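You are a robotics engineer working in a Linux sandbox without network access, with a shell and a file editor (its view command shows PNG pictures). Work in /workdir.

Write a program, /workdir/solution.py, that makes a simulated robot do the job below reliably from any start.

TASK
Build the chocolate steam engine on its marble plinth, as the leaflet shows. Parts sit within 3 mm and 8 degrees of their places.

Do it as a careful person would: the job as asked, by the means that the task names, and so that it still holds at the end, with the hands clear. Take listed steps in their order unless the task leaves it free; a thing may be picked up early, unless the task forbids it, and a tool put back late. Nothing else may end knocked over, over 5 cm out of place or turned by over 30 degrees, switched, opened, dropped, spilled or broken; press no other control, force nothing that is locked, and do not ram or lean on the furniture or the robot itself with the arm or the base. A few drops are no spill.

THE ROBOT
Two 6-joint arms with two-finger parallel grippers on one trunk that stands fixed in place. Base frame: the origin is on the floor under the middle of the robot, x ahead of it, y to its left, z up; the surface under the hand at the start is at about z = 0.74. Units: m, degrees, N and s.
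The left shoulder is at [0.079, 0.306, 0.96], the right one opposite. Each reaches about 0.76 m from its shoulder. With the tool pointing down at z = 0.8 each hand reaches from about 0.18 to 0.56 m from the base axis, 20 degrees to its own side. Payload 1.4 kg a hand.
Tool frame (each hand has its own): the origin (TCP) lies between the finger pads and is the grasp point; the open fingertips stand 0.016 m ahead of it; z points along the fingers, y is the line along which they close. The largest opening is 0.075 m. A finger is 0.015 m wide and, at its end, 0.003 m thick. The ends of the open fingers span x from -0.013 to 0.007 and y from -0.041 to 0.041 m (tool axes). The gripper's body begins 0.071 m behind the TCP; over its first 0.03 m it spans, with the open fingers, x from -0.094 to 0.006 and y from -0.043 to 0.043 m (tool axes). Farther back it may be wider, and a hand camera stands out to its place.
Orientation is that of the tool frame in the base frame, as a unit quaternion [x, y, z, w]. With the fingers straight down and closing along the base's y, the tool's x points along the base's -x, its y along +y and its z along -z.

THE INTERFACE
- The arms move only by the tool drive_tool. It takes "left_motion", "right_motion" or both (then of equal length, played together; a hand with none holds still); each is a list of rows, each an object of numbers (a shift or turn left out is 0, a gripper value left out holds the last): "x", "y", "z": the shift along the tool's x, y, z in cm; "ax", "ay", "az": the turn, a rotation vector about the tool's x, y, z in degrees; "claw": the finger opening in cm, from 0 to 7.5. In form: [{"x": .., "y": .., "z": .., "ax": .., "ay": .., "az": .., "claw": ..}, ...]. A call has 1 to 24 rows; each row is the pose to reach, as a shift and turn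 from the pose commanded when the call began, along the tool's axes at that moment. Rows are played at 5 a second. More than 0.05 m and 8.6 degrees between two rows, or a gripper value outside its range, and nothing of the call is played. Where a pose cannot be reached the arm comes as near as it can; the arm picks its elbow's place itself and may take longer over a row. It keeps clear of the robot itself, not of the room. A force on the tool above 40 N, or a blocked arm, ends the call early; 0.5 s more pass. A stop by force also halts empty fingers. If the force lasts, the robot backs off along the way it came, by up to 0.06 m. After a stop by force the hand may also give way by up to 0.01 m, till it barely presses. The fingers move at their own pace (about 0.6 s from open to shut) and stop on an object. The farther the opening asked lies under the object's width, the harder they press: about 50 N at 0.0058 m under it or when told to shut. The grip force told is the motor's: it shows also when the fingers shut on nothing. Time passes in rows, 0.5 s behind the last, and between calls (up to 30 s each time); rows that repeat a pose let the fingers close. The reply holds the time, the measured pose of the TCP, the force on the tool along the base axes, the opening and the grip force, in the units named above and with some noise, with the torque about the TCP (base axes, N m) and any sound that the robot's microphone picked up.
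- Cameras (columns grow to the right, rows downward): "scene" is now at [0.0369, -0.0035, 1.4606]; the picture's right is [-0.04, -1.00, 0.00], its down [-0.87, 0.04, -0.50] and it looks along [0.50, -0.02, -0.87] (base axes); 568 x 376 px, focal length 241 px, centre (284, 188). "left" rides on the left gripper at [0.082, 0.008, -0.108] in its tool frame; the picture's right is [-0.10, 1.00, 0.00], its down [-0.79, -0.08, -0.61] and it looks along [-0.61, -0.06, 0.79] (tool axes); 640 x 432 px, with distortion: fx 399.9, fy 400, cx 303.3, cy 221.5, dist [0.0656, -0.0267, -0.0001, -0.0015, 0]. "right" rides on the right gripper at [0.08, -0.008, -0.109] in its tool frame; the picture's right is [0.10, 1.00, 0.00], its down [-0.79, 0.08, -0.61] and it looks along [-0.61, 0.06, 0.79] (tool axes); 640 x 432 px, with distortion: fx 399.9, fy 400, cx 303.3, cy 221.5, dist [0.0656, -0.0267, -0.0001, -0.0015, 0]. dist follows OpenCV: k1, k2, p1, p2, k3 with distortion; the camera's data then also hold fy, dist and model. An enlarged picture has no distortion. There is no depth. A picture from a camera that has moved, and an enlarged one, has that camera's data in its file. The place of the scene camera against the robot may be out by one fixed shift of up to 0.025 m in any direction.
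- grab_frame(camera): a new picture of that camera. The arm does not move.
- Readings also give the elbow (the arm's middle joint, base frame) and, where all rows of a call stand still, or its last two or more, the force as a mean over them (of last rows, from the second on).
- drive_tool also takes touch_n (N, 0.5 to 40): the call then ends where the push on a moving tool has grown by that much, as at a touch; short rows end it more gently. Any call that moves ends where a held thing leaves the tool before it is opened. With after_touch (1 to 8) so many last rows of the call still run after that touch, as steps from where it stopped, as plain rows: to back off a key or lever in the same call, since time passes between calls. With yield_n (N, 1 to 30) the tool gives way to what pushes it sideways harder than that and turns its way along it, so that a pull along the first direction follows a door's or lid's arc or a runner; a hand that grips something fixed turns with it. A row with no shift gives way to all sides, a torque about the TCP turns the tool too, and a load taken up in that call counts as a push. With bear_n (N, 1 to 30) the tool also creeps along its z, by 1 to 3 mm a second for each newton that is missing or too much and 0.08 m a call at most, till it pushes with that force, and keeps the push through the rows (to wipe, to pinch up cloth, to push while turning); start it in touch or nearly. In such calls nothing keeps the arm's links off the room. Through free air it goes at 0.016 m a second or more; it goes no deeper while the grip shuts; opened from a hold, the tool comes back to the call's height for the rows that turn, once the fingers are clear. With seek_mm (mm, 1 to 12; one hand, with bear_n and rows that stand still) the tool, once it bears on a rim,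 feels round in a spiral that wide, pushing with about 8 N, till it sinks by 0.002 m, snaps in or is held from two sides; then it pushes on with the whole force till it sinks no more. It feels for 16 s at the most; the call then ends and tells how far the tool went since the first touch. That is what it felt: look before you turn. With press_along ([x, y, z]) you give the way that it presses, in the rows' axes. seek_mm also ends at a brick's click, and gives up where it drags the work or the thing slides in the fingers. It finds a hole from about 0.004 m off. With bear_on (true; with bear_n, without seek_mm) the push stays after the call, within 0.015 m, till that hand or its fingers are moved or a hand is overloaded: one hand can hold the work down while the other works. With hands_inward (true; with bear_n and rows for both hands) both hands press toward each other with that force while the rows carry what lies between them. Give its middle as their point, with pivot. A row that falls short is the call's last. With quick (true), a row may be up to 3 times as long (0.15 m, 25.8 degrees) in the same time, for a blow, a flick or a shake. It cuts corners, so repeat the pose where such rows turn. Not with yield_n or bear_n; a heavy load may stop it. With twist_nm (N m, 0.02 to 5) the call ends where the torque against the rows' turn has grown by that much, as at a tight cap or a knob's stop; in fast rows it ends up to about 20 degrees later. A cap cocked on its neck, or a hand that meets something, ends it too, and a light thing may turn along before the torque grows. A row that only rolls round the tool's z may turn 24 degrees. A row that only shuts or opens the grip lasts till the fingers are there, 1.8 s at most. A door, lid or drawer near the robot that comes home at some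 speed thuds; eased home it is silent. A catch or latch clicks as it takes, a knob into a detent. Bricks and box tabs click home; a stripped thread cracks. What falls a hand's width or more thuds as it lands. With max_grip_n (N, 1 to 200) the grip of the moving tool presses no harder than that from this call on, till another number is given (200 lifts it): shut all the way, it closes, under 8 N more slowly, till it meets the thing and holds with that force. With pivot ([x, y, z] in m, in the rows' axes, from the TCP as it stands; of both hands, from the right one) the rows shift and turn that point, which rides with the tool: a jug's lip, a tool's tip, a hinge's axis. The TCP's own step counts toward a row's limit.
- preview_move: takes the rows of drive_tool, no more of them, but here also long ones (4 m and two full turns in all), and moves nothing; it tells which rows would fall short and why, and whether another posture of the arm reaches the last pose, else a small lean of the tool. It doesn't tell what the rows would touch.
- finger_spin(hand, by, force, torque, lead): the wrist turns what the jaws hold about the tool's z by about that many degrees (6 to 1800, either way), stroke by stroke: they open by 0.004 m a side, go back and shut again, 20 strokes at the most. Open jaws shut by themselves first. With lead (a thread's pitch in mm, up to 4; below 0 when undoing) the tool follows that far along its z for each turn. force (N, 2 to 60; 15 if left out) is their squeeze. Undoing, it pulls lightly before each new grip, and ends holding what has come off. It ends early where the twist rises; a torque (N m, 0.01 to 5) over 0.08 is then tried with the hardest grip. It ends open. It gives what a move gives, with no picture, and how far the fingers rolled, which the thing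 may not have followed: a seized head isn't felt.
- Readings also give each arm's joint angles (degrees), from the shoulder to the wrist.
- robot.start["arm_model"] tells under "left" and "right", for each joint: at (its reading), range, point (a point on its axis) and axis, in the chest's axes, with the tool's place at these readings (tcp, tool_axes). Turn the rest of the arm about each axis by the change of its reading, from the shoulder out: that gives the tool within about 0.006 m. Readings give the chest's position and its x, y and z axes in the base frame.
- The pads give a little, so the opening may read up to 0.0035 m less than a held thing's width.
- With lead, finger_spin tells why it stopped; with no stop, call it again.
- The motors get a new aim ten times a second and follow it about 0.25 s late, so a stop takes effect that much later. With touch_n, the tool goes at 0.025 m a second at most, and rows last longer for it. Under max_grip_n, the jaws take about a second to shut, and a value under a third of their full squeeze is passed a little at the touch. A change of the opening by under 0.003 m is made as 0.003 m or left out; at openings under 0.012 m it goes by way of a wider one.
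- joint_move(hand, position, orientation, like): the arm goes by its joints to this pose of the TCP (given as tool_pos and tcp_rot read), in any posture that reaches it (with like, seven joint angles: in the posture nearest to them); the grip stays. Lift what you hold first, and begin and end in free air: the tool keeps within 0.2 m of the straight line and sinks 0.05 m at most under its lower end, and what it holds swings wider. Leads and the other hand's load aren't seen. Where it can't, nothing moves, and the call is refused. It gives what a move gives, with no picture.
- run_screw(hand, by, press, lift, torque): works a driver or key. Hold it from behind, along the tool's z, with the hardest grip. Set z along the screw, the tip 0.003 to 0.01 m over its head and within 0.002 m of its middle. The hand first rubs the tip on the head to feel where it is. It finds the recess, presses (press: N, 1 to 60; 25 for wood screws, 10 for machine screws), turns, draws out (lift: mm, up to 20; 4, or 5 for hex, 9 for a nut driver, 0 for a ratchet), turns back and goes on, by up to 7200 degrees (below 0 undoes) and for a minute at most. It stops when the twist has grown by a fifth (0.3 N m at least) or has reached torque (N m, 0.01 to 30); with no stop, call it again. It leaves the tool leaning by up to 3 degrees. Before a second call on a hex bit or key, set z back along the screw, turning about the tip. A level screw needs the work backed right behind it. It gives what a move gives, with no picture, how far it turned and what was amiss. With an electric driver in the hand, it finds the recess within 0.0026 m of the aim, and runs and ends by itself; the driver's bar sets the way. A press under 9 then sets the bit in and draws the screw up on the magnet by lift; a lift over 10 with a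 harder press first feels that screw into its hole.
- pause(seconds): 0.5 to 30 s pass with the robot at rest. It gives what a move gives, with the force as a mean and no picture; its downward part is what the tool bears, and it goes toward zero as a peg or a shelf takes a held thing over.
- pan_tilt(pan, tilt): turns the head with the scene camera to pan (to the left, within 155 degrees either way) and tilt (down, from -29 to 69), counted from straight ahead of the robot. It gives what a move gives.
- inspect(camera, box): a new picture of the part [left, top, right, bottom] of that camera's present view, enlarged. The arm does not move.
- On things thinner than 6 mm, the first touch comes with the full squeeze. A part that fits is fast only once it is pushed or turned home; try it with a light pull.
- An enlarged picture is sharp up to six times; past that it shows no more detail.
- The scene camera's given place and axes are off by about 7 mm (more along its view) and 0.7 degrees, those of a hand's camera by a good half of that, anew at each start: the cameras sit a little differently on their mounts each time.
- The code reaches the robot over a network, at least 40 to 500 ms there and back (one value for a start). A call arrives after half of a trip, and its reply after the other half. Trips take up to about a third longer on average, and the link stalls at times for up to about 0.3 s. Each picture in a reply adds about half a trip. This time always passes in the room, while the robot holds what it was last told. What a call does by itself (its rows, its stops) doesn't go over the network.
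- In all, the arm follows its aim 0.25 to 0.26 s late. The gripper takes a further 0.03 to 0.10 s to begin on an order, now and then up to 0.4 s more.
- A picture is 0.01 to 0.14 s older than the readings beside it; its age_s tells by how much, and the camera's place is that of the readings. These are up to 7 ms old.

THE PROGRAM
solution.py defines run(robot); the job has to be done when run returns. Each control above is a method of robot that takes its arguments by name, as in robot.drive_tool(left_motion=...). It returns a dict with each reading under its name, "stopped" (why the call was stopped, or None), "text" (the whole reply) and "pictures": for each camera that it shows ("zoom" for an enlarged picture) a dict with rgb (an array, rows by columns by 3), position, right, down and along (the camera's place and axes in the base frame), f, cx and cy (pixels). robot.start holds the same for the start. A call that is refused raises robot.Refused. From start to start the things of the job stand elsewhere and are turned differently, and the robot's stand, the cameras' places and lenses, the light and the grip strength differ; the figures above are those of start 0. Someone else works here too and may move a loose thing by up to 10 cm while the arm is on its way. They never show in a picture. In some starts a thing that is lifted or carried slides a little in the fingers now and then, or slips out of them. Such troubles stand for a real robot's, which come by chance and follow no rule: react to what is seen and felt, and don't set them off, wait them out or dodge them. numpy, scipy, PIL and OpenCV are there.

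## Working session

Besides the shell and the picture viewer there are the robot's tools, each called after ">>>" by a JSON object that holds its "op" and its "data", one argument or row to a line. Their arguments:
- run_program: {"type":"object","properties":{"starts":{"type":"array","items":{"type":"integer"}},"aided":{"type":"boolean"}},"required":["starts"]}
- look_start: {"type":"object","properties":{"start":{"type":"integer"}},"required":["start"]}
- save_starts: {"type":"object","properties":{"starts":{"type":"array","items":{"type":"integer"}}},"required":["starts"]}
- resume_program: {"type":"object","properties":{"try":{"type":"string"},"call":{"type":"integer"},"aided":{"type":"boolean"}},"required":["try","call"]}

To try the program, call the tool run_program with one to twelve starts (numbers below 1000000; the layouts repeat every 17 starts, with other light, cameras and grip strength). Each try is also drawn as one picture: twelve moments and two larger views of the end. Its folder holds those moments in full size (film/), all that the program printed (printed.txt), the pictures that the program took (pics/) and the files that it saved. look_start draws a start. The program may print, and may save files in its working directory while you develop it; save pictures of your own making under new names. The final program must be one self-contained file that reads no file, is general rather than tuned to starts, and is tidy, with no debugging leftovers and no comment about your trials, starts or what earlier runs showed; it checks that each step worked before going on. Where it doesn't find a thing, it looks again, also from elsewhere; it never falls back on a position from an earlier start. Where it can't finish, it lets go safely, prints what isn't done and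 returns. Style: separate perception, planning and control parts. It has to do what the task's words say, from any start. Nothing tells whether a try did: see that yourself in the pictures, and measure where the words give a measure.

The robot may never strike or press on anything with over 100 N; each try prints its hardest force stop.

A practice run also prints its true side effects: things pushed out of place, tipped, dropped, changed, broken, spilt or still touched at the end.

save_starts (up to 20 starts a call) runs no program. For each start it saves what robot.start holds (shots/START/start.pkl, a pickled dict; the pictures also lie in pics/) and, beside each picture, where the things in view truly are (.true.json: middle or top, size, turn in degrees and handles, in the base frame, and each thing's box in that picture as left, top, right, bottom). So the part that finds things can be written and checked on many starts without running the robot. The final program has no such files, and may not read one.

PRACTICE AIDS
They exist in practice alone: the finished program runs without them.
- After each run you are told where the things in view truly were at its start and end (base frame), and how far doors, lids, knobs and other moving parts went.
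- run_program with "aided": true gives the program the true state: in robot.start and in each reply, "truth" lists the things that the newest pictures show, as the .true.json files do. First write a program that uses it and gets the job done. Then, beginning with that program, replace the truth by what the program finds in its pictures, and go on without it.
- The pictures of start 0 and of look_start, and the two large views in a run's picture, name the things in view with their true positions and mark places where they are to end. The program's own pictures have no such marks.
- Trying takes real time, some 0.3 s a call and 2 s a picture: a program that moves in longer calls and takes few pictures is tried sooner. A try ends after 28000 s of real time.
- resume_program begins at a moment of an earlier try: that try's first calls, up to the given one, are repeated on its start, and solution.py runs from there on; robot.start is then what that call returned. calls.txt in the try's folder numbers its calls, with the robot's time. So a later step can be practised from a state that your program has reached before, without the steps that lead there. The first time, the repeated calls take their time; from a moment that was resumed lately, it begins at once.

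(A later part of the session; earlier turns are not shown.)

```bash
cd /workdir && cat src/54_finding.py src/56_scene.py
```

```text
# ======================================================================================
# Perception: finding things that lie on the table
# ======================================================================================

def floor_height(points, things):
    """Height of the table or board under these points."""
    on_board = np.zeros(points.shape[:-1], bool)
    for board in (t for t in things if t.kind is BOARD):
        on_board |= np.all(np.abs(apply(inv(board.pose), points)[..., :2]) < board.shape.high[:2], -1)
    return TABLE_Z + BOARD_HEIGHT * on_board


def level_spread(T, across, up, tilt, turn):
    """Covariance, in the axes of pose T, from standard deviations along and about the room's axes."""
    axes = np.kron(np.eye(2), T[:3, :3])
    return axes.T @ spread_of((across, across, up), (tilt, tilt, turn)) @ axes


def resting_spread(thing, across, turn, doubt=0.0):
    """A fixture lies flat on the table; a part may lean on a rib or on the edge of a board."""
    if thing.kind.pinches:
        return level_spread(thing.pose, across, 1.5 * MM + doubt, min(5 * DEG, 3 * MM / thing.shape.radius), turn)
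    return level_spread(thing.pose, across, 0.2 * MM + doubt, 0.1 * DEG + doubt, turn)


def leaning(T, shape, things):
    """The pose that a part takes when let down from a level pose onto the table and the boards."""
    middle = apply(T, shape.centre)
    points = apply(T, shape.surface_points(3 * MM))
    floor = floor_height(points, things)
    if np.ptp(floor) == 0:
        return shift((floor - points[:, 2]).max() * Z) @ T
    rise, *slopes = linprog([1, 0, 0], -np.column_stack([np.ones(len(points)), (points - middle)[:, :2]]) / MM,
                            (points[:, 2] - floor) / MM, bounds=[(None, None)] + [(-0.3, 0.3)] * 2).x
    return pose(turn_between(Z, [-slopes[0], -slopes[1], 1]), middle + rise * Z) @ shift(-middle) @ T


def table_outline(view, stride):
    """Which cells of a coarse grid lie within the outline of the table top."""
    top = cv2.morphologyEx((view.chart(8)[..., TABLE] > 0.9).astype(np.uint8), cv2.MORPH_OPEN, np.ones((3, 3)))
    count, labels, stats, _ = cv2.connectedComponentsWithStats(top)
    mask = np.zeros(view.size[::-1] // stride, np.uint8)
    if count > 1:
        cells = np.argwhere(labels == 1 + stats[1:, cv2.CC_STAT_AREA].argmax())[:, ::-1]
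        cv2.fillConvexPoly(mask, cv2.convexHull(((cells + 0.5) * 8 / stride).astype(np.int32)), 1)
    return mask > 0


class Finder:
    """Looks through one view for a thing of some kind that the known things don't account for."""

    def __init__(self, view, kind, known, on_table=False):
        self.view, self.kind, self.known = view, kind, [t for t in known if view.may_show(t)]
        self.rests = np.concatenate(list(kind.turned_rests(15 * DEG)))
        self.sample = self._laid(self.rests[0], view.middle)
        self.stride = stride_for(view, self.sample)
        hiding = [t for t in self.known if t.kind is not BOARD or kind is BOARD]
        self.gain = gain_chart(view, self.stride, hiding)
        if on_table:
            self.gain *= table_outline(view, self.stride)[..., None]

    def _laid(self, rest, pixel):
        """A thing resting so, with its middle at that pixel."""
        height = apply(rest, self.kind.shape.centre)[2]
        floor = floor_height(self.view.at_height(pixel, TABLE_Z + height), self.known)
        floor = floor if self.kind.pinches else TABLE_Z
        middle = self.view.at_height(pixel, floor + height)
        return Thing(shift(middle - height * Z) @ rest, self.kind.shape, kind=self.kind)

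    def spots(self, most=6):
        """Pixels round which the mix of colours is most like the kind's."""
        areas = Template(self.view, [self.sample], self.stride, 50).areas
        blur = 0.5 * np.sqrt(areas.sum() / np.pi)
        heat = sum(np.minimum(cv2.GaussianBlur(np.maximum(self.gain[..., m], 0), (0, 0), blur), areas[m] / areas.sum())
                   for m in np.flatnonzero(areas))
        spots, least = [], max(0.15, 0.4 * heat.max())
        while len(spots) < most and heat.max() > least:
            row, column = np.unravel_index(heat.argmax(), heat.shape)
            spots.append((np.array([column, row]) + 0.5) * self.stride)
            cv2.circle(heat, (int(column), int(row)), int(3 * blur), 0, -1)
        return spots

    def _slid(self, rest, pixel, share):
        template = Template(self.view, [self._laid(rest, pixel)], self.stride, 20)
        score, offset = template.slide(self.gain, int(share * max(template.material.shape)) + 1)
        return score, rest, pixel + offset

    def _guesses(self, spot, most=5):
        """The few distinct poses of rest near that pixel whose colours match best."""
        trials = sorted((self._slid(rest, spot, 0.4) for rest in self.rests), key=lambda t: -t[0])
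        trials = sorted((self._slid(rest, pixel, 0.15) for _, rest, pixel in trials[:26]), key=lambda t: -t[0])
        guesses = []
        for score, rest, pixel in trials:
            thing = self._laid(rest, pixel)
            fresh = all(pose_gap(other.pose @ self.kind.symmetries, thing.pose)[1].min() > 35 * DEG for other in guesses)
            upright = rest[2, 2] > 0.9 and len(self.kind.symmetries) > 2
            if fresh and score > 0.5 * trials[0][0] > 0 and (len(guesses) < most or upright):
                guesses.append(thing)
        return guesses

    def _rate(self, thing, doubt):
        """Fit the thing to the picture's edges; gives its merit and the share of its edges that were found."""
        if self.kind.pinches:
            pixel = self.view.project(thing.centre)
            thing.pose = leaning(thing.pose, thing.shape, self.known)
            thing.pose = shift(self.view.at_height(pixel, thing.centre[2]) - thing.centre) @ thing.pose
        thing.spread = resting_spread(thing, 10 * MM, 15 * DEG, doubt)
        first = max(0.12 * thing.shape.radius, 4 * MM)
        fit = Fit(self.view, self.known + [thing], [thing], [thing], reaches=np.geomspace(first, 1.5 * MM, 3))
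        share, count = fit.support(thing)
        score = Template(self.view, [thing], self.stride).slide(self.gain, 0)[0]
        likely = 1 if thing.pose[2, 2] > 0.9 else 0.85 if thing.pose[2, 2] > -0.9 else 0.7
        area = score * (self.stride * np.linalg.norm(thing.centre - self.view.eye) / self.view.f) ** 2
        return (likely * area * share ** 2, share) if count > 12 else (0, 0)

    def find(self, spots=None, doubt=0.0):
        """The thing that the picture bears out best, or None; doubt is that of the camera's height."""
        rated = [(*self._rate(thing, doubt), thing) for spot in spots or self.spots() for thing in self._guesses(spot)]
        merit, self.share, thing = max(rated, key=lambda r: r[0], default=(0, 0, None))
        self.rated = rated
        return thing if merit > 0 and self.share > self.kind.enough_support else None


# ======================================================================================
# Perception: keeping track of the things and of the arms' true poses
# ======================================================================================

FIXTURES = [PLINTH, LEAFLET, BOARD, BOARD]
PARTS = sorted((seat.kind for seat in SEATS), key=lambda kind: -kind.shape.radius)
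SEATED_SPREAD = spread_of((0.5 * MM, 0.5 * MM, 0.3 * MM), (0.3 * DEG, 0.3 * DEG, 0.7 * DEG))


def levelled(T, z):
    return pose(turn_between(T[:3, 2], Z) @ T[:3, :3], [T[0, 3], T[1, 3], z])


class Scene:
    """The things known to lie on the table or to sit on the engine."""

    def __init__(self):
        self.things = []

    def first(self, kind):
        return next((t for t in self.things if t.kind is kind), None)

    def loose(self, kind=None):
        return [t for t in self.things if t.kind in PARTS and t.seat is None and kind in (None, t.kind)]

    def occupant(self, seat):
        return next((t for t in self.things if t.seat is seat), None)

    def engine(self):
        return [t for t in self.things if t.seat or t.kind is PLINTH]

    def without(self, thing):
        return [t for t in self.things if t is not thing]

    def missing(self, kinds):
        kinds = list(kinds)
        for thing in self.things:
            if thing.kind in kinds:
                kinds.remove(thing.kind)
        return kinds

    def seat_pose(self, seat):
        return self.first(seat.carrier).pose @ shift(np.array(seat.place) * MM)

    def add(self, thing):
        thing.spread = resting_spread(thing, 0.5 * MM if thing.kind is PLINTH else 2 * MM,
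                                      0.1 * DEG if thing.kind is PLINTH else 4 * MM / thing.shape.radius / 2)
        self.things.append(thing)

    def search(self, view, kinds, on_table=False, doubt=0.0):
        """Add those of the missing things that the view shows."""
        for kind in self.missing(kinds):
            thing = Finder(view, kind, self.things, on_table).find(doubt=doubt)
            if thing:
                self.add(thing)

    def level(self, view):
        """Correct the camera's height and tilt till the fixtures, as it sees them, lie flat on the table."""
        self.things = [t for t in self.things if t.kind is not LEAFLET]
        guesses = [(t, t.pose) for t in self.things]
        for thing in self.things:
            thing.pose = levelled(thing.pose, TABLE_Z)
            thing.spread = resting_spread(thing, 50 * MM, 10 * DEG)
        Fit(view, self.things, self.things, [view.camera] + self.things, guesses)
        fixtures, self.things = self.things, []
        for thing in fixtures:
            self.add(thing)
        self.search(view, FIXTURES, True)


def locate_camera(view, things):
    """Fit a hand camera, and within their spreads the things it shows; gives the fit."""
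    shown = [t for t in things if view.may_show(t)]
    marks = [t for t in shown if t.kind is not LEAFLET]
    if not marks:
        return None
    centre = min((t.centre for t in marks), key=lambda c: np.linalg.norm(view.project(c) - view.middle))
    distance = max(view.local(centre)[2], 0.1)
    sd = np.sqrt(np.diag(view.camera.spread))
    window = 6 * MM + 3 * np.hypot(sd[:2], distance * sd[4:2:-1]).max()
    guess = inv(colour_shift(view, marks, distance, window)) @ view.camera.pose
    reaches = np.geomspace(np.clip(0.3 * window, 4 * MM, 10 * MM), 1.2 * MM, 4 if window > 25 * MM else 3)
    return Fit(view, shown, marks, [view.camera] + marks, [(view.camera, guess)], reaches)


def locate_body(view, body, others, window):
    """Fit one body that may lie up to window from its pose; gives the fit."""
    guess = colour_shift(view, [body], view.local(body.centre)[2], window) @ body.pose
    return Fit(view, [t for t in others if view.may_show(t)] + [body], [body], [body], [(body, guess)],
               (4 * MM, 2 * MM, 1.2 * MM))


def measure_mount(view, gap):
    """The hand camera's pose in the tool frame, from where it sees the open fingers; None if it doesn't."""
    tips, roots = [Body(np.eye(4), shape) for shape in finger_shapes(gap)]
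    camera = view.camera
    camera.spread = spread_of((3 * MM, 3 * MM, 5 * MM), 0.3 * DEG)
    guess = inv(colour_shift(view, [tips], 0.13, 12 * MM)) @ camera.pose
    fit = Fit(view, [tips, roots], [tips], [camera], [(camera, guess)], np.geomspace(6 * MM, 1.2 * MM, 4))
    return camera.pose if fit.support(tips)[0] > 0.7 else None


class ArmModel:
    """Learns from the hand camera how the tool's true pose differs from the one the joint readings give.

    Its state: joint offsets, the joints' sag under load, shift and tilt of the arm's base, and a
    remainder at the tool that fades as the arm moves on.
    """
    OFFSETS, SAG, SHIFT, TILT, REST = np.split(np.arange(21), [6, 10, 13, 15])
    DOUBT = np.r_[[2 * DEG] * 6, np.array([3, 3, 8, 8]) * DEG, 15 * MM, 15 * MM, 3 * MM, [0.3 * DEG] * 2,
                  [1.5 * MM] * 3, [0.3 * DEG] * 3]

    def __init__(self, side):
        self.side, self.mount = side, nominal_mount(side)
        self.state, self.covariance = np.zeros(21), np.diag(self.DOUBT ** 2)
        self.last_q = np.zeros(6)

    def _fading(self, q):
        return np.exp(-np.linalg.norm(q - self.last_q, axis=-1, keepdims=True) / 0.8)

    def _tool(self, q, state):
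        points, T = arm_chain(self.side, q)
        across = np.stack([-np.sin(q[..., 0]), np.cos(q[..., 0]), 0 * q[..., 0]], -1)
        axes = np.stack([across] * 3 + [unit(np.cross(points[..., 3, :] - points[..., 2, :], across))], -2)
        levers = np.sum(np.cross(T[..., None, :3, 3] - points, -Z) * axes, -1)
        bent = q + state[self.OFFSETS]
        bent[..., 1:5] += levers * state[self.SAG]
        base = ARM_BASE[self.side]
        moved = pose(rot([*state[self.TILT], 0]), base + state[self.SHIFT]) @ shift(-base)
        return moved @ forward(self.side, bent) @ step_pose(state[self.REST] * self._fading(q))

    def tool(self, q):
        """The true tool poses at these joint readings."""
        return self._tool(q, self.state)

    def joints(self, T, rounds=2):
        """The joint readings at which the tool truly has these poses, and the room left to their limits."""
        q, room = inverse(self.side, T)
        for _ in range(rounds):
            q, room = inverse(self.side, T @ inv(self.tool(q)) @ forward(self.side, q))
        return q, room

    def camera(self, q):
        """Take note that the arm has moved to q; gives its camera, with the spread of what is known of it."""
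        keep = np.ones(21)
        keep[self.REST] = min(self._fading(q)[0], 0.98)
        self.state[self.REST] *= self._fading(q)
        self.covariance = self.covariance * np.outer(keep, keep) + np.diag((1 - keep ** 2) * self.DOUBT ** 2)
        self.last_q, self.expected = q, self.tool(q) @ self.mount
        nudged = np.array([self._tool(q, self.state + nudge) @ self.mount for nudge in 1e-4 * np.eye(21)])
        self.slopes = pose_step(inv(self.expected) @ nudged).T / 1e-4
        return Body(self.expected, None, self.slopes @ self.covariance @ self.slopes.T)

    def learn(self, camera, spread):
        """Take in where a picture showed that camera to be."""
        gain = self.covariance @ self.slopes.T @ np.linalg.inv(camera.spread)
        self.covariance -= gain @ (camera.spread - spread) @ gain.T
        for _ in range(3):
            self.state += gain @ pose_step(inv(self.tool(self.last_q) @ self.mount) @ camera.pose)
```

```bash
cd /workdir && cat src/60_grasping.py src/62_paths.py
```

```text
# ======================================================================================
# Planning: grasps, and chains of them from where a part lies to its seat
# ======================================================================================

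HOVER, LIFT = 45 * MM, 35 * MM
SPARE_TO_TAKE, SPARE_TO_LEAVE = 10 * MM, 5 * MM
WIDEST = 75 * MM
REGRASP_COST = 4.0
HAND_CORNERS = np.array([(x, y, z) for y in (-1, 1) for x, y, z in (
    (4, 5 * y, 15), (-6, 5 * y, 13), (-18, 5 * y, 0), (-95, 45 * y, -62), (6, 45 * y, -62), (90, 18 * y, -103))]) * MM


def clearance(poses, balls, bodies, far, table=True):
    """For each pose, the least distance (at most far) of the balls that ride on it from the bodies and the table."""
    points = apply(poses, balls[:, :3])
    room = np.minimum(points[..., 2] - TABLE_Z - balls[:, 3] if table else np.full(points.shape[:-1], far), far)
    limit = np.broadcast_to(far + balls[:, 3], room.shape).ravel()
    flat = points.reshape(-1, 3)
    low, high = flat.min(0) - limit.max(), flat.max(0) + limit.max()
    for body in bodies:
        corners = body.corners
        if (corners.max(0) > low).all() and (corners.min(0) < high).all():
            distance = body.shape.distance(apply(inv(body.pose), flat), limit)
            room = np.minimum(room, distance.reshape(room.shape) - balls[:, 3])
    return room.min(-1)


def part_balls(shape):
    points = shape.surface_points(max(5 * MM, shape.radius / 9))
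    return np.column_stack([points, np.zeros(len(points))])


def way_out(tools):
    """The direction in which open fingers come to a part and leave it."""
    return unit(Z - tools[..., :3, 2])


def moved(T, by):
    return shift(by) @ T


@dataclass(eq=False)
class Grasp:
    """The tool's pose in the part's frame; askew is how the part turns, in the tool frame, as the fingers close."""
    tool: np.ndarray
    width: float
    cost: float
    askew: np.ndarray = field(default_factory=lambda: np.eye(4))
    spare: float = SPARE_TO_TAKE

    @property
    def opening(self):
        return min(self.width + self.spare, WIDEST)


@functools.cache
def grasps_of(kind, step, depths=((13, 1.0), (9, 0.3), (4, 0.0), (-2, 0.0))):
    """All ways, step apart, to pinch a part so that only the pads touch it; depths are (mm ahead of the TCP, cost)."""
    grasps = []
    for point, axis, width, cost in kind.pinches:
        across = unit(np.cross(axis, Z if abs(axis[2]) < 0.7 else Y))
        around = rot(np.arange(0, 2 * np.pi - 1e-6, step)[:, None] * axis) @ np.stack([across, axis, np.cross(across, axis)], 1)
        for depth, shallow in depths:
            tools = pose(around, np.array(point) * MM) @ shift(np.array([0.3 * (13 - depth) - 1, 0, -depth]) * MM)
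            room = clearance(tools, hand_balls(width * MM), [Body(np.eye(4), kind.shape)], 1 * MM, table=False)
            grasps += [Grasp(tool, width * MM, cost + shallow) for tool in tools[room > -0.8 * MM]]
    return grasps


def above_table(tools):
    """A quick test of whether the fingertips, the hand's body and its camera stay above the table."""
    return (tools[..., 2, :3] @ HAND_CORNERS.T).min(-1) + tools[..., 2, 3] > TABLE_Z


def reaching_grasps(thing, models, most=400):
    """For a part at the edge of reach: fingertip pinches in fine steps, which may also come at it askew."""
    grasps = grasps_of(thing.kind, 3 * DEG, ((12.5, 1.0),))
    turns = np.array([(a, 0, b) for a in range(-30, 31, 10) for b in range(-30, 31, 10) if np.hypot(a, b) < 33]) * DEG
    askew = shift(12.5 * MM * Z) @ pose(rot(turns)) @ shift(-12.5 * MM * Z)
    square = thing.pose @ thing.kind.symmetries[:, None] @ np.array([g.tool for g in grasps])
    s, g = np.nonzero(square[..., 2, 2] < -0.1)
    tools = square[s, g, None] @ askew
    room = np.max([inverse(m.side, moved(tools, -m.state[m.SHIFT]))[1] for m in models], 0) / DEG
    fees = np.array([grasp.cost for grasp in grasps])[g, None] + (np.linalg.norm(turns, axis=1) / (12 * DEG)) ** 2
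    worth = np.where((room > -3) & above_table(tools), fees + 6 * np.maximum(1 - room / 15, 0) ** 2, np.inf)
    best = np.full((len(grasps), len(turns)), np.inf)
    np.minimum.at(best, g, worth)
    chosen = np.argsort(best, axis=None)[:min(most, np.isfinite(best).sum())]
    return [Grasp(grasps[k].tool, grasps[k].width, grasps[k].cost + (np.linalg.norm(turns[a]) / (12 * DEG)) ** 2, askew[a],
                  SPARE_TO_TAKE + 0.7 * min(grasps[k].width, 40 * MM) * np.linalg.norm(turns[a]))
            for k, a in zip(*np.unravel_index(chosen, best.shape))]


def posture_cost(q, room, tools):
    """Upright hands with room at all joints work best."""
    tilt = np.arccos(np.clip(-tools[..., 2, 2], -1, 1))
    return (tilt / (45 * DEG)) ** 2 + (q[..., 4] / (55 * DEG)) ** 4 + 2 * np.maximum(1 - room / (15 * DEG), 0) ** 2


def crowding(room, wanted, least):
    return np.where(room > least, ((wanted - room) / (2.5 * MM)) ** 2, np.inf)


class Station:
    """A pose at which the part is taken or left, with the cost of each arm, grasp and symmetry there.

    The costs begin as low estimates; check works out the real ones of those that matter.
    """

    def __init__(self, planner, T, fee=0.0, seat=None, source=False):
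        self.planner, self.pose, self.fee, self.seat, self.source = planner, T, fee, seat, source
        grasps, symmetries = planner.grasps, planner.kind.symmetries
        self.cost = np.full((len(SIDES), len(grasps), len(symmetries)), np.inf, np.float32)
        self.checked = np.zeros(self.cost.shape, bool)
        frames = planner.taking if source else planner.holding
        downward = np.einsum("sj,gj->gs", (T @ symmetries)[:, 2, :3], frames[:, :3, 2]) < -0.15
        g, s = np.nonzero(downward)
        tools = self.tools(g, s)
        high = above_table(tools)
        g, s, tools = g[high], s[high], tools[high]
        for arm, model in enumerate(planner.models):
            q, room = inverse(model.side, moved(tools, -model.state[model.SHIFT]))
            fine = (room > -8 * DEG) & (np.abs(q[:, 4]) < 75 * DEG)
            self.cost[arm, g[fine], s[fine]] = 0.9 * posture_cost(q, room + 8 * DEG, tools)[fine]
        self.best, self.batch = self.cost.min(-1), 12

    def tools(self, g, s):
        frames = self.planner.taking if self.source else self.planner.holding
        return self.pose @ self.planner.kind.symmetries[s] @ frames[g]

    def check(self, arm, priority):
        """Work out the real costs of the most promising unchecked choices of that arm."""
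        planner = self.planner
        order = np.where(self.checked[arm], np.inf, self.cost[arm] + priority[:, None])
        self.batch = min(2 * self.batch, 200)
        chosen = np.argsort(order, axis=None)[:self.batch]
        g, s = np.unravel_index(chosen[np.isfinite(order.ravel()[chosen])], order.shape)
        tools = self.tools(g, s)
        way = way_out(tools)
        sweep = np.stack([moved(tools, by) for by in (0 * way, 0.2 * HOVER * way, 0.5 * HOVER * way, HOVER * way,
                                                      0.4 * LIFT * Z, LIFT * Z)])
        q, room = planner.models[arm].joints(sweep[[0, 3, 5]], 1)
        cost = posture_cost(q[0], room.min(0), tools)
        cost[(room.min(0) < 2 * DEG) | (np.abs(q[..., 4]).max(0) > 70 * DEG)] = np.inf
        openings = np.round([planner.grasps[k].width + SPARE_TO_LEAVE if not self.source else planner.grasps[k].opening
                             for k in g], 3)
        for opening in np.unique(openings[np.isfinite(cost)]):
            these, balls = np.flatnonzero((openings == opening) & np.isfinite(cost)), hand_balls(opening)
            floor = clearance(sweep[0, these], balls, planner.boards, 3 * MM)
            cost[these] += crowding(floor, 3 * MM, 0.3 * MM)
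            for poses, bodies, wanted, least in ((sweep[:1], planner.obstacles, 5 * MM, planner.least_room),
                                                 (sweep[:4], [Body(self.pose, planner.kind.shape)], 1.5 * MM, 0.7 * MM),
                                                 (sweep, planner.obstacles, 3 * MM, planner.least_room)):
                these = these[np.isfinite(cost[these])]
                if len(these):
                    cost[these] += crowding(clearance(poses[:, these], balls, bodies, wanted, False).min(0), wanted, least)
        cost[[planner.is_barred(arm, tool) for tool in tools]] = np.inf
        self.cost[arm, g, s], self.checked[arm, g, s] = np.maximum(cost, self.cost[arm, g, s]), True
        self.best = self.cost.min(-1)

    def choice(self, arm, g):
        """The best symmetry for that arm and grasp."""
        return int(self.cost[arm, g].argmin())


@dataclass(eq=False)
class Transfer:
    """One carry of a part: the arm, its grasp, the tool's pose to take it, and the part's pose where it is left."""
    side: str
    grasp: Grasp
    symmetry: np.ndarray
    goal: np.ndarray
    seat: Seat
    cost: float


class TransferPlanner:
    """Finds the cheapest chain of carries, by way of free places on the table, and gives the first of them."""

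    def __init__(self, scene, models, thing, seats, barred=(), favoured=None):
        self.scene, self.models, self.thing, self.kind, self.seats = scene, models, thing, thing.kind, seats
        self.boards = [t for t in scene.things if t.kind is BOARD]
        self.obstacles = [t for t in scene.without(thing) if t.kind is not BOARD] + [TRUNK]
        self.least_room = 0.3 * MM
        self.barred = barred
        self.arm_fee = np.array([[0.0 if favoured in (None, side) else 0.4] for side in SIDES])

    def is_barred(self, arm, tool):
        """Whether this arm has failed at nearly this pose before."""
        gaps = [pose_gap(tool, T) for side, T in self.barred if side == SIDES[arm]]
        return any(distance < 8 * MM and angle < 20 * DEG for distance, angle in gaps)

    def _use(self, grasps):
        self.grasps = grasps
        self.holding = np.array([g.tool for g in grasps])
        self.taking = np.array([g.tool @ g.askew for g in grasps])
        self.fees = np.array([g.cost for g in grasps])

    def _table_stations(self, rests):
        """For each pose of rest and each region of the table, the place with the most room round the part."""
        balls = part_balls(self.kind.shape)
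        boards, others = self.boards, self.obstacles
        x, y = np.meshgrid(np.linspace(0.29, 0.62, 12), np.linspace(-0.5, 0.5, 36))
        places = np.stack([x, y, 0 * x], -1).reshape(6, 6, 3, 4, 3).swapaxes(1, 2).reshape(18, 24, 3)
        places[..., 2] = floor_height(places, boards)
        stations = []
        for rest in rests:
            poses = moved(rest, places)
            outline = apply(poses, self.kind.shape.centre + 1.3 * (balls[::3, :3] - self.kind.shape.centre))
            flat = (floor_height(outline, boards) == places[..., 2:]).all(-1) & (outline[..., 0].min(-1) > 0.23)
            room = np.zeros(flat.shape)
            room[flat] = clearance(poses[flat], balls[::3], others, 50 * MM, False)
            fees = 2 * (1 - room / (50 * MM)) ** 2 + 0.5 * (places[..., 2] > TABLE_Z) + 2 * (rest[2, 2] < 0.9)
            fees[room < 15 * MM] = np.inf
            stations += [Station(self, poses[region, k], fees[region, k] + REGRASP_COST)
                         for region, k in enumerate(fees.argmin(1)) if np.isfinite(fees[region, k])]
        return stations

    def _cheapest(self, start, stations):
        """The cheapest chain by the present costs, as (station, arm, grasp, cost of the rest of the chain by grasp)."""
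        best = np.array([station.best for station in stations])
        fees = np.array([station.fee for station in stations])[:, None, None]
        is_seat = np.array([station.seat is not None for station in stations])
        leaving = [np.where(is_seat[:, None, None], best + fees, np.inf)]
        for _ in range(0 if is_seat.all() else 3):
            onward = (best + self.fees + leaving[-1].min(0)).min((1, 2), keepdims=True)
            leaving.append(best + fees + np.where(is_seat[:, None, None], 0, onward))
        chain, here, taking = [], None, start + self.arm_fee
        for options in reversed(leaving):
            total = taking + self.fees + options
            k, arm, g = np.unravel_index(total.argmin(), total.shape)
            chain.append((here, stations[k], arm, g, total[k, arm, g], (self.fees + options[k])[arm],
                          (self.fees + taking)[arm]))
            here, taking = stations[k], best[k]
            if here.seat:
                break
        return chain

    def _solve(self, source, start, stations):
        for _ in range(300):
            chain = self._cheapest(source.best if source else start, stations)
            if not np.isfinite(chain[0][4]):
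                return None
            unchecked = [(station, arm, priority) for origin, goal, arm, g, _, after, before in chain
                         for station, priority in ((origin or source, after), (goal, before))
                         if station and not station.checked[arm, g, station.choice(arm, g)]]
            if not unchecked:
                _, goal, arm, g, cost = chain[0][:5]
                symmetries = self.kind.symmetries
                return Transfer(SIDES[arm], self.grasps[g], symmetries[source.choice(arm, g) if source else 0],
                                goal.pose @ symmetries[goal.choice(arm, g)], goal.seat, float(cost))
            for station, arm, priority in unchecked:
                station.check(arm, priority)
        return None

    def plan(self, in_hand=None):
        """The first carry, or None. in_hand is the (side, grasp) that already holds the part."""
        rests = list(self.kind.turned_rests(30 * DEG))
        stages = [(15, False, [], REGRASP_COST + 2), (15, False, rests[:1], 14), (5, not in_hand, rests[:1], 40),
                  (15, False, rests, np.inf)]
        plans = []
        for step, reaching, rests, good_enough in stages:
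            self._use(([in_hand[1]] if in_hand else []) + grasps_of(self.kind, step * DEG)
                      + (reaching_grasps(self.thing, self.models) if reaching else []))
            source = None if in_hand else Station(self, self.thing.pose, source=True)
            start = np.full((len(SIDES), len(self.grasps)), np.inf)
            if in_hand:
                start[SIDES.index(in_hand[0]), 0] = 0
            stations = [Station(self, moved(self.scene.seat_pose(seat), height * MM * Z), (height / 5) ** 2, seat)
                        for seat in self.seats for height in (0, *seat.slides)]
            stations += self._table_stations(np.concatenate(rests)) if rests else []
            plans += filter(None, [self._solve(source, start, stations)])
            if plans and min(p.cost for p in plans) < good_enough:
                break
        return min(plans, key=lambda p: p.cost, default=None)


# ======================================================================================
# Planning: free ways for an arm, and places to look from
# ======================================================================================

def parked(side):
    """Joint angles at which the arm is beside the table, out of the other's way and the scene camera's."""
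    return np.array([80 if side == "left" else -80, -10, 112, 70, 0, 0]) * DEG


def within_limits(q):
    return np.clip(q, np.where(np.arange(6) == 2, 25 * DEG, JOINT_LOW + 3 * DEG), JOINT_HIGH - 3 * DEG)


def joint_line(vias, step=1.5 * DEG):
    parts = [np.linspace(a, b, int(np.abs(b - a).max() / step) + 2)[1:] for a, b in zip(vias, vias[1:])]
    return np.vstack([vias[0]] + parts)


def free_way(model, start, goal, balls, obstacles, margin):
    """Joint readings from start to goal, as low as keeps the balls on the tool that margin clear; None if none does.

    Near both ends the way may be as close to things as the ends themselves are.
    """
    ends = model.tool(np.array([start, goal]))
    at_ends = np.minimum(clearance(ends, balls, obstacles, margin), margin) - 1 * MM
    radial = unit((ends[:, :3, 3] - ARM_BASE[model.side]) * (1, 1, 0))
    best, best_slack = None, -margin / 2
    for level, inward in itertools.product(TABLE_Z + np.array([0, 90, 130, 170, 220, 280]) * MM, (0, 0.06, 0.14)):
        raised = moved(ends, np.maximum(level - ends[:, 2, 3:], 0) * Z - inward * radial)
        vias = within_limits(model.joints(raised, 1)[0]) if level > TABLE_Z or inward else []
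        way = joint_line([start, *vias, goal])
        tools = model.tool(way)
        from_ends = np.linalg.norm(tools[:, None, :3, 3] - ends[:, :3, 3], axis=-1)
        needed = np.minimum((at_ends + 0.2 * from_ends).min(1), margin)
        slack = (clearance(tools, balls, obstacles, margin) - needed).min()
        if slack >= 0:
            return way
        if slack > best_slack:
            best, best_slack = way, slack
    return best


def viewpoints(model, target, distance, obstacles, count, margin=40 * MM):
    """Joint readings, as unlike as may be, at which the hand camera has the target in clear view above the fingers."""
    outward = np.arctan2(*(target - ARM_BASE[model.side])[1::-1])
    swing, tilt, roll = np.reshape(np.meshgrid(np.arange(-45, 46, 15), np.arange(-15, 61, 15), np.arange(-105, 106, 15)),
                                   (3, -1, 1)) * DEG
    R = rot((outward + swing) * Z) @ rot((np.pi / 2 - tilt) * Y) @ rot(roll * X) @ TOOL_AT_ZERO
    tools = pose(R, target - R @ apply(model.mount, distance * unit([0, -0.25, 1])))
    q, room = model.joints(tools, 1)
    sights = unit((tools @ model.mount)[:, :3, 3] - target)
    fine = np.flatnonzero((room > 10 * DEG) & (np.abs(q[:, 4]) < 50 * DEG) & (sights[:, 2] > 0.35))
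    if len(fine):
        fine = fine[clearance(tools[fine], hand_balls(WIDEST)[::3], obstacles, margin) >= margin - 1e-9]
    if not len(fine):
        return []
    q, sights = q[fine], sights[fine]
    chosen = [np.argmax(sights[:, 2] - 0.1 * np.abs(q[:, 4:]).sum(1))]
    while len(chosen) < count:
        chosen.append(np.argmax(np.linalg.norm(q[:, None] - q[chosen], axis=-1).min(1) + 2 * sights[:, 2]))
    return list(q[chosen])
```

```bash
cd /workdir && cat src/70_control.py src/80_task.py exp/dbg.py exp/e5.py build.py show.py sim.py dry.sh
```

```text
# ======================================================================================
# Control: the head and the arms
# ======================================================================================

class Trouble(Exception):
    """A step has not worked out; the job goes on from a fresh look."""


class Rig:
    """The robot, with its latest readings."""

    def __init__(self, robot):
        self.robot, self.readings = robot, dict(robot.start)

    def call(self, control, **arguments):
        try:
            reply = getattr(self.robot, control)(**arguments)
        except self.robot.Refused as refusal:
            raise Trouble(f"{control} was refused: {refusal}") from refusal
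        self.readings.update(reply)
        return reply

    def picture(self, camera, box):
        return self.call("inspect", camera=camera, box=[float(edge) for edge in box])["pictures"]["zoom"]

    def frame_size(self, camera):
        return np.array(self.robot.start["pictures"][camera]["rgb"].shape[1::-1])

    def enlarged(self, camera, pixel, zoom):
        """A picture of the part of the camera's view round that pixel."""
        size = self.frame_size(camera)
        corner = np.clip(pixel - size / zoom / 2, 0, size - size / zoom)
        return self.picture(camera, [*corner, *(corner + size / zoom)])


class Head:
    """Takes in the whole table with the scene camera."""
    ZOOM, TILT = 3, 56

    def __init__(self, rig):
        self.rig, self.camera = rig, None

    def view(self):
        if self.camera is None:
            self.rig.call("pan_tilt", pan=0, tilt=self.TILT)
        self.rig.call("pause", seconds=0.5)
        whole = self.rig.call("grab_frame", camera="scene")["pictures"]["scene"]
        if self.camera is None:
            self.camera = Body(camera_pose(whole["position"], whole["right"], whole["along"]), None,
                               spread_of(15 * MM, 0.7 * DEG))
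        corners = apply(inv(self.camera.pose), [(x, y, TABLE_Z) for x in (0.2, 0.95) for y in (-0.66, 0.76)])
        pixels = corners[:, :2] / corners[:, 2:] * whole["f"] + (whole["cx"], whole["cy"])
        size = self.rig.frame_size("scene")
        low, high, tile = np.maximum(pixels.min(0), 0), np.minimum(pixels.max(0), size), size / self.ZOOM
        centres = [np.linspace(a + t / 2, b - t / 2, int(np.ceil((b - a) / t))) for a, b, t in zip(low, high, tile)]
        tiles = [self.rig.enlarged("scene", np.array(centre), self.ZOOM) for centre in itertools.product(*centres)]
        rgb, f, centre = stitch(whole, tiles, self.ZOOM)
        return View(rgb, f, centre, self.camera, table_tint(rgb))


class Arm:
    """Moves one arm to true poses, and takes pictures with its camera. held is a part given in the tool frame."""
    ZOOM = 2

    def __init__(self, rig, side):
        self.rig, self.side, self.model = rig, side, ArmModel(side)
        self.held, self.held_width, self.tint = None, 0.0, None

    def _read(self, name):
        return self.rig.readings[f"{self.side}_{name}"]

    @property
    def reading(self):
        return pose(Rotation.from_quat(self._read("tcp_rot")).as_matrix(), self._read("tool_pos"))

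    @property
    def q(self):
        return inverse(self.side, self.reading)[0]

    @property
    def tool(self):
        return self.model.tool(self.q)

    @property
    def gap(self):
        return self._read("finger_gap")

    def _drive(self, readings, opening=None, **options):
        """Play rows that take the tool's reading through these poses."""
        steps = pose_step(inv(self.reading) @ readings) * np.r_[[100] * 3, [1 / DEG] * 3]
        claw = {} if opening is None else {"claw": 100 * float(opening)}
        rows = [dict(zip(("x", "y", "z", "ax", "ay", "az"), step.tolist()), **claw) for step in steps]
        reply = self.rig.call("drive_tool", **{f"{self.side}_motion": rows}, **options)
        if self.held and self.gap < self.held_width - 5 * MM:
            kind, self.held = self.held.kind, None
            raise Trouble(f"the {kind.name} has slipped out of the fingers")
        if reply["stopped"] or "as far as the arm can" in reply["text"]:
            raise Trouble(f"the {self.side} arm was stopped: {reply['stopped'] or 'out of reach'}")

    def _follow(self, q, stride, opening=None, **options):
        """Go through these joint readings by at most stride a row, easing in and out."""
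        poses = forward(self.side, q)
        distance, angle = pose_gap(poses[:-1], poses[1:])
        progress = np.r_[0, np.cumsum(np.maximum(distance / stride, angle / (7 * DEG)) + 1e-9)]
        while True:
            left = progress[-1] - progress[0]
            reach = left / np.ceil(max(left, 1e-6) / 14)
            rows = int(np.ceil(reach)) + 1
            weights = np.minimum(np.minimum(np.arange(rows) + 1, rows - np.arange(rows)), 2)
            marks = progress[0] + reach * np.cumsum(weights) / weights.sum()
            along = np.stack([np.interp(marks, progress, joint) for joint in q.T], 1)
            offset = (self.q - q[0]) * (1 - (marks - progress[0]) / reach)[:, None]
            self._drive(forward(self.side, along + offset), opening, **options)
            ahead = progress > marks[-1] + 1e-6
            if not ahead.any():
                return
            q, progress = np.vstack([along[-1], q[ahead]]), np.r_[marks[-1], progress[ahead]]

    def balls(self, opening):
        balls = hand_balls(opening)
        if self.held:
            carried = part_balls(self.held.shape)
            balls = np.vstack([balls, np.column_stack([apply(self.held.pose, carried[:, :3]), carried[:, 3]])])
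        return balls

    def travel(self, goal, things, opening=None, margin=18 * MM):
        """Go to the joint readings goal on a way that is clear of the things."""
        way = free_way(self.model, self.q, goal, self.balls(max(self.gap, opening or 0)), things + [TRUNK], margin)
        if way is None:
            raise Trouble(f"there is no free way for the {self.side} arm")
        self._follow(way, (30 if self.held else 40) * MM, opening)

    def line(self, goal, stride=10 * MM, **options):
        """Go straight to a true pose."""
        self._follow(self.model.joints(blend(self.tool, goal, np.linspace(0, 1, 9)))[0], stride, **options)

    def miss(self, goal, point=(0, 0, 0)):
        """How far a point given in the tool frame is from where the goal has it, and the turn that is left."""
        return apply(goal, point) - apply(self.tool, point), pose_gap(self.tool, goal)[1]

    def settle(self, goal, across, up, point=(0, 0, 0), turn=0.8 * DEG, tries=5):
        """Make up for the joints' friction and sag, till the tool is that near to a true pose; tells whether it is."""
        wanted = forward(self.side, self.model.joints(goal)[0])
        for attempt in range(tries + 1):
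            offset, angle = self.miss(goal, point)
            if np.linalg.norm(offset[:2]) < across and abs(offset[2]) < up and angle < turn:
                return True
            if attempt < tries:
                self._drive(blend(self.reading, wanted, [0.5, 1, 1]))
        return False

    def open(self, opening):
        self.held = None
        self._drive(np.array([self.reading] * 3), min(opening, WIDEST))

    def close(self, force):
        self._drive(np.array([self.reading] * 2), 0, max_grip_n=force)
        self.rig.call("pause", seconds=0.5)

    def view(self, focus=None, bare=False):
        """What the hand camera sees, in finer detail round the focus; bare leaves the hand itself in the picture."""
        self.rig.call("pause", seconds=0.5)
        whole = self.rig.picture(self.side, [0, 0, *self.rig.frame_size(self.side)])
        camera = self.model.camera(self.q)
        local = apply(inv(camera.pose), self.tool[:3, 3] if focus is None else focus)
        pixel = local[:2] / max(local[2], 0.05) * whole["f"] + (whole["cx"], whole["cy"])
        rgb, f, centre = stitch(whole, [self.rig.enlarged(self.side, pixel, self.ZOOM)], self.ZOOM)
        if bare:
            tints = [table_tint(rgb)] + [self.tint] * (self.tint is not None)
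            self.tint = max(tints, key=lambda tint: tint[1] - tint[0])
            return View(rgb, f, centre, Body(self.model.mount), self.tint)
        to_camera = inv(self.model.mount)
        riders = [Body(to_camera, shape) for shape in finger_shapes(self.gap)]
        if self.held:
            riders.append(Body(to_camera @ self.held.pose, self.held.shape))
        return View(rgb, f, centre, camera, self.tint, riders)


# ======================================================================================
# The job
# ======================================================================================

class Builder:
    """Builds the engine, part by part, checking each step and starting over on a part where one fails."""

    def __init__(self, robot):
        self.rig, self.scene = Rig(robot), Scene()
        self.head, self.arms = Head(self.rig), {side: Arm(self.rig, side) for side in SIDES}
        self.active, self.barred = None, []

    # ---- looking

    def look(self, arm, focus):
        """Locate the arm, and what it holds, from a picture; gives the view and the fit, if that found enough."""
        view = arm.view(focus)
        fit = locate_camera(view, self.scene.things)
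        if fit and fit.overall_support() > 0.55:
            arm.model.learn(view.camera, fit.spread(view.camera))
            fit.undo([t for t in fit.edges if fit.support(t)[0] < 0.5 or t.kind is PLINTH])
        elif fit:
            fit.undo(fit.slots)
            fit = None
        return view, fit

    def survey(self):
        """Find the things on the table anew with the scene camera."""
        self.use(None)
        view = self.head.view()
        if not self.scene.things:
            self.scene.search(view, FIXTURES, True, 15 * MM)
            self.scene.level(view)
        self.scene.things = [t for t in self.scene.things if t not in self.scene.loose()]
        self.scene.search(view, FIXTURES + PARTS, True)

    def measure_hand(self, arm):
        """Find how the camera sits on the hand."""
        if arm.gap < WIDEST - 2 * MM:
            arm.open(WIDEST)
        mount = measure_mount(arm.view(bare=True), arm.gap)
        if mount is not None:
            arm.model.mount = mount
        return mount is not None

    def calibrate(self, arm):
        """Learn the arm's errors by looking at the plinth from several sides."""
        self.use(arm.side)
        target = self.scene.first(PLINTH).centre
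        for goal in viewpoints(arm.model, target, 0.28, self.scene.things + [TRUNK], 3, 70 * MM):
            arm.travel(goal, self.scene.things, margin=60 * MM)
            self.look(arm, target)

    # ---- moving

    def use(self, side):
        """Park whichever arm is not that one."""
        for arm in self.arms.values():
            if arm.side != side and np.abs(arm.q - parked(arm.side)).max() > 10 * DEG:
                arm.travel(parked(arm.side), self.scene.things, margin=30 * MM)
        self.active = side
        return self.arms.get(side)

    def prepare(self):
        for arm in self.arms.values():
            self.measure_hand(arm)
        self.survey()
        for arm in self.arms.values():
            self.calibrate(arm)
# ---- development add-on: logging and overlays
import time, pickle, traceback
_T0=time.process_time(); _LOG=open('log.txt','w'); _N=[0]; _B=[None]; _CALLS=[0]
np.set_printoptions(precision=1,suppress=True,linewidth=200)
_U=np.r_[[1e3]*3,[1/DEG]*3]
def log(*a):
    t=_B[0].rig.readings.get('t',0) if _B[0] else 0
    print(f'[{_CALLS[0]:4d} {t:5.0f} {time.process_time()-_T0:4.0f}]',*a,file=_LOG,flush=True)
def overlay(view,edges,name,scale=.75):
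    im=(255*(np.clip(view.smooth,0,255)/255.)**.7).astype(np.uint8)
    for e in edges:
        if not len(e.points): continue
        loc,miss,w=e.match(.5*MM)
        for u,k in zip(view.pixels(loc),w): cv2.circle(im,tuple(int(round(c*8)) for c in u),12,(0,255,0) if k>.2 else (255,0,255),-1,cv2.LINE_AA,3)
    cv2.imwrite(name,cv2.resize(im,None,fx=scale,fy=scale,interpolation=cv2.INTER_AREA)[...,::-1],[cv2.IMWRITE_JPEG_QUALITY,85])
def dump_things(things): return [(t.kind.name,t.pose,SEATS.index(t.seat) if t.seat else None) for t in things]
def dump_state(b): return dict(things=dump_things(b.scene.things),arms={s:(a.model.state.copy(),a.model.covariance.copy(),a.model.mount,a.model.last_q,a.tint,a.q,a.gap,a.held and (a.held.kind.name,a.held.pose,a.held_width)) for s,a in b.arms.items()},head=b.head.camera and b.head.camera.pose)
def wrap(cls,name):
    def deco(f):
        old=getattr(cls,name); setattr(cls,name,lambda *a,**k:f(old,*a,**k))
    return deco
@wrap(Builder,'__init__')
def _(old,self,robot): old(self,robot); _B[0]=self
@wrap(Rig,'call')
def _(old,self,control,**k):
    _CALLS[0]+=1; r=old(self,control,**k)
    if r.get('stopped') or 'as far as' in r.get('text',''): log('  STOP',r.get('stopped'),[l for l in r['text'].split('\n') if 'as far' in l])
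    for l in r.get('text','').split('\n'):
        if 'sound' in l.lower() or 'heard' in l.lower(): log('  SOUND',l)
    return r
@wrap(Trouble,'__init__')
def _(old,self,*a): old(self,*a); log('TROUBLE',*a)
@wrap(Builder,'look')
def _(old,self,arm,*a,**k):
    before=arm.tool; g=arm.held and arm.held.pose; view,fit=old(self,arm,*a,**k); _N[0]+=1
    d=pose_step(inv(before)@arm.tool)*_U
    s=' '.join(f'{t.kind.name[:4]}:{fit.support(t)[0]:.2f}/{fit.support(t)[1]}' for t in fit.edges if fit.support(t)[1]>10 and fit.support(t)[0]<.7) if fit else 'NO FIT'
    shown=[t for t in self.scene.things if view.may_show(t)]; E=[Edges(view,t,shown,2*MM) for t in shown]; h=''
    if arm.held and g is not None:
        b=Body(arm.tool@arm.held.pose,arm.held.shape); r=view.riders; view.riders=r[:2]; e=Edges(view,b,shown+[b],2*MM); E.append(e); view.riders=r
        h=f' held {e.support()[0]:.2f}/{e.support()[1]} {pose_step(arm.held.pose@inv(g))*_U}'
    log(f'look{_N[0]} {arm.side[0]} d={np.linalg.norm(d[:3]):.1f}mm {np.linalg.norm(d[3:]):.1f}deg sup {fit.overall_support() if fit else 0:.2f}',s,h)
    overlay(view,E,f'look{_N[0]:03d}.jpg'); return view,fit
@wrap(Head,'view')
def _(old,self): v=old(self); self.last=v; return v
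@wrap(Builder,'survey')
def _(old,self,*a):
    old(self,*a); v=self.head.last; _N[0]+=1; T=self.scene.things
    overlay(v,[Edges(v,t,T,2*MM) for t in T],f'look{_N[0]:03d}.jpg',1); log(f'survey{_N[0]} missing',[k.name for k in self.scene.missing(FIXTURES+PARTS)])
@wrap(Builder,'measure_hand')
def _(old,self,arm): r=old(self,arm); log('mount',r,pose_step(inv(nominal_mount(arm.side))@arm.model.mount)*_U); return r
@wrap(Arm,'settle')
def _(old,self,goal,across,up,point=(0,0,0),*a,**k):
    n=_CALLS[0]; m0=self.miss(goal,point); r=old(self,goal,across,up,point,*a,**k); m=self.miss(goal,point)
    log(f'  settle {r} n={_CALLS[0]-n} from {m0[0]*1e3} {m0[1]/DEG:.1f} to {m[0]*1e3} {m[1]/DEG:.1f} F={np.array(self._read("ft_force"))}'); return r
@wrap(Arm,'travel')
def _(old,self,goal,*a,**k):
    n=_CALLS[0]; old(self,goal,*a,**k); m=self.miss(self.model.tool(goal)); log(f'  travel {self.side[0]} n={_CALLS[0]-n} q={(goal/DEG).round()} miss {m[0]*1e3} {m[1]/DEG:.1f}')
def run(robot):
    b=Builder(robot)
    try:
        b.prepare()
    except Exception: traceback.print_exc()
    pickle.dump(dump_state(b),open('state.pkl','wb'))
    print('missing',[k.name for k in b.scene.missing(FIXTURES+PARTS)])
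"""build.py [main.py] : concatenate src/*.py (+ an experiment) into solution.py; lib.py is always the plain library."""
import sys,glob
parts=''.join(open(f).read() for f in sorted(glob.glob('/workdir/src/*.py')))
open('/workdir/lib.py','w').write(parts)
extra=''.join('\n\n'+open(f).read() for f in sys.argv[1:])
open('/workdir/solution.py','w').write(parts+extra)
"""show.py RUNDIR n1 n2 ... : contact sheet of look overlays"""
import sys,cv2,numpy as np
d=sys.argv[1]; ns=sys.argv[2:]; ims=[]
cols=1 if len(ns)==1 else 2 if len(ns)<=4 else 3
w=1200 if cols==1 else 780 if cols==2 else 560
for n in ns:
    im=cv2.imread(f'/workdir/runs/{d}/look{int(n):03d}.jpg'); im=cv2.resize(im,(w,int(w*432/640)),interpolation=cv2.INTER_AREA); cv2.putText(im,n,(5,22),0,.7,(0,255,255),2); ims.append(im)
while len(ims)%cols: ims.append(0*ims[0])
cv2.imwrite('/workdir/tmp/a.png',np.vstack([np.hstack(ims[i:i+cols]) for i in range(0,len(ims),cols)]))
"""Perceived scenes (state.pkl) for planner tests."""
from dev import *
KINDS={k.name:k for k in FIXTURES+PARTS}
def state_of(s):
    f=sorted(glob.glob(f'runs/*_start{s}/state.pkl'))[0] if isinstance(s,int) else s
    S=pickle.load(open(f,'rb')); sc=Scene(); models=[]
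    for n,T,seat in S['things']:
        t=Thing(T,KINDS[n].shape,kind=KINDS[n],seat=None if seat is None else SEATS[seat]); sc.add(t)
    for t in sc.loose():
        if t.pose[2,2]>.9 and isinstance(s,int): t.pose=leaning(levelled(t.pose,t.pose[2,3]),t.shape,sc.things)
    for side in SIDES:
        m=ArmModel(side); m.state,m.covariance,m.mount,m.last_q=S['arms'][side][:4]; models.append(m)
    return sc,models
def dry(s,only=None):
    sc,models=state_of(s); out=[]; T0=time.time()
    for seat in SEATS:
        c=sc.loose(seat.kind)
        if not c: sc.things.append(Thing(sc.seat_pose(seat),seat.kind.shape,None,seat.kind,seat)); continue
        t=c[0]; o=seat.kind.name[:4]+':'
        for n in range(4 if only is None or seat.kind.name[:4] in only else 0):
            t0=time.time(); P=TransferPlanner(sc,models,t,[seat]); p=P.plan(); dt=time.time()-t0
            if p is None:
                P._use(grasps_of(t.kind,5*DEG)+reaching_grasps(t,models)); r=[]
                for st in (Station(P,t.pose,source=True),Station(P,moved(sc.seat_pose(seat),max((0,*seat.slides))*MM*Z),seat=seat)):
                    n0=int(np.isfinite(st.cost).sum())
                    for arm in (0,1):
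                        for _ in range(60):
                            if (np.isfinite(st.cost[arm])&~st.checked[arm]).any(): st.check(arm,P.fees)
                    r.append(f'{int((np.isfinite(st.cost)&st.checked).sum())}/{n0}')
                o+=f'FAIL[{r[0]},{r[1]}]'; break
            o+=f"{p.side[0]}{p.cost:.0f}"+(f"({dt:.0f}s)" if dt>5 else '')+('' if p.seat else '>')
            t.pose=p.goal
            if p.seat: break
        t.pose=sc.seat_pose(seat); t.seat=seat
        if not o.endswith(':'): out.append(o)
    print(s,' '.join(out),f'{time.time()-T0:.0f}s',flush=True)
#!/bin/bash
# dry.sh "[starts a]" "[starts b]" only
cd /workdir
for k in 1 2; do timeout 560 python3 -c "import sys; sys.path.insert(0,'/workdir')
from sim import *
for s in ${!k}: dry(s,${3:-None})" > tmp/o$k 2>&1 & done; wait; cat tmp/o1 tmp/o2
```

View /workdir/start0/pics/000_scene.png

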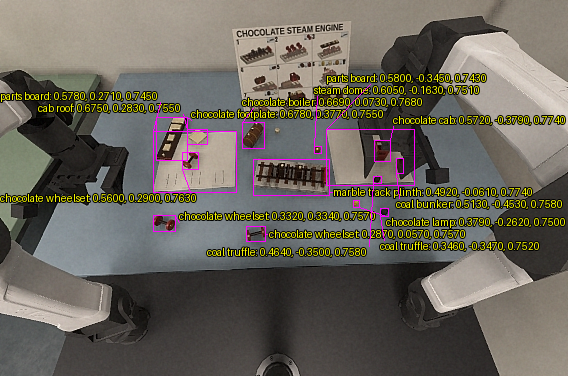

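```bash
cd /workdir; ls runs | head -80; cat runs/011_start1/log.txt; ls runs/011_start1
```

```text
002_start1
003_start0
004_start0
006_start0
006_start5
007_start10
007_start11
007_start13
007_start15
008_start13
008_start2
008_start6
009_start0
009_start2
010_start4
011_start1
011_start10
011_start14
011_start15
011_start16
011_start2
011_start7
011_start8
[   3     1    0] mount True [-0.3  3.  -4.3 -0.5 -0.  -0.1]
[   6     3    0] mount True [-2.8 -0.8  0.5 -0.5 -0.1  0. ]
[   7     6    0]   travel l n=1 q=[ 80. -10. 112.  70.   0.   0.] miss [-0.3  0.8 -0.8] 0.3
[   8    10    1]   travel r n=1 q=[-80. -10. 112.  70.   0.   0.] miss [ 0.4 -0.4 -1.2] 0.3
[  17    12    9] survey1 missing []
[  19    27    9]   travel l n=2 q=[-30.  21.  95.  65.   0.   1.] miss [-0.3 -0.5 -2.2] 0.4
[  22    28   10] look2 l d=15.0mm 1.7deg sup 0.88  
[  24    34   10]   travel l n=2 q=[-33.  -1. 124.  43.   1. 103.] miss [ 0.1  1.  -1. ] 0.3
[  27    35   10] look3 l d=1.1mm 0.5deg sup 0.88  
[  30    45   11]   travel l n=3 q=[ -28.   -3.  126.   42.   -1. -103.] miss [ 0.3 -0.5 -0.7] 0.2
[  33    46   11] look4 l d=2.5mm 0.4deg sup 0.91  
[  34    50   11]   travel l n=1 q=[ 80. -10. 112.  70.   0.   0.] miss [ 1.2 -0.8  0.2] 0.3
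[  36    58   11]   travel r n=2 q=[ 62.  45.  57.  68. -12. -53.] miss [ 0.2  1.6 -0.5] 0.3
[  39    59   12] look5 r d=9.2mm 3.8deg sup 0.89  
[  41    66   12]   travel r n=2 q=[ 53.  34.  77.  54.   0. 104.] miss [-0.3 -0.5  0.1] 0.2
[  44    68   13] look6 r d=1.8mm 0.5deg sup 0.94  
[  47    79   13]   travel r n=3 q=[  45.   11.  135.   -8.   17. -107.] miss [-2.5 -0.8 -3.5] 0.6
[  50    80   14] look7 r d=3.8mm 0.8deg sup 0.88  
calls.txt
film
film.png
log.txt
look001.jpg
look002.jpg
look003.jpg
look004.jpg
look005.jpg
look006.jpg
look007.jpg
pics
printed.txt
solution.py
state.pkl
```

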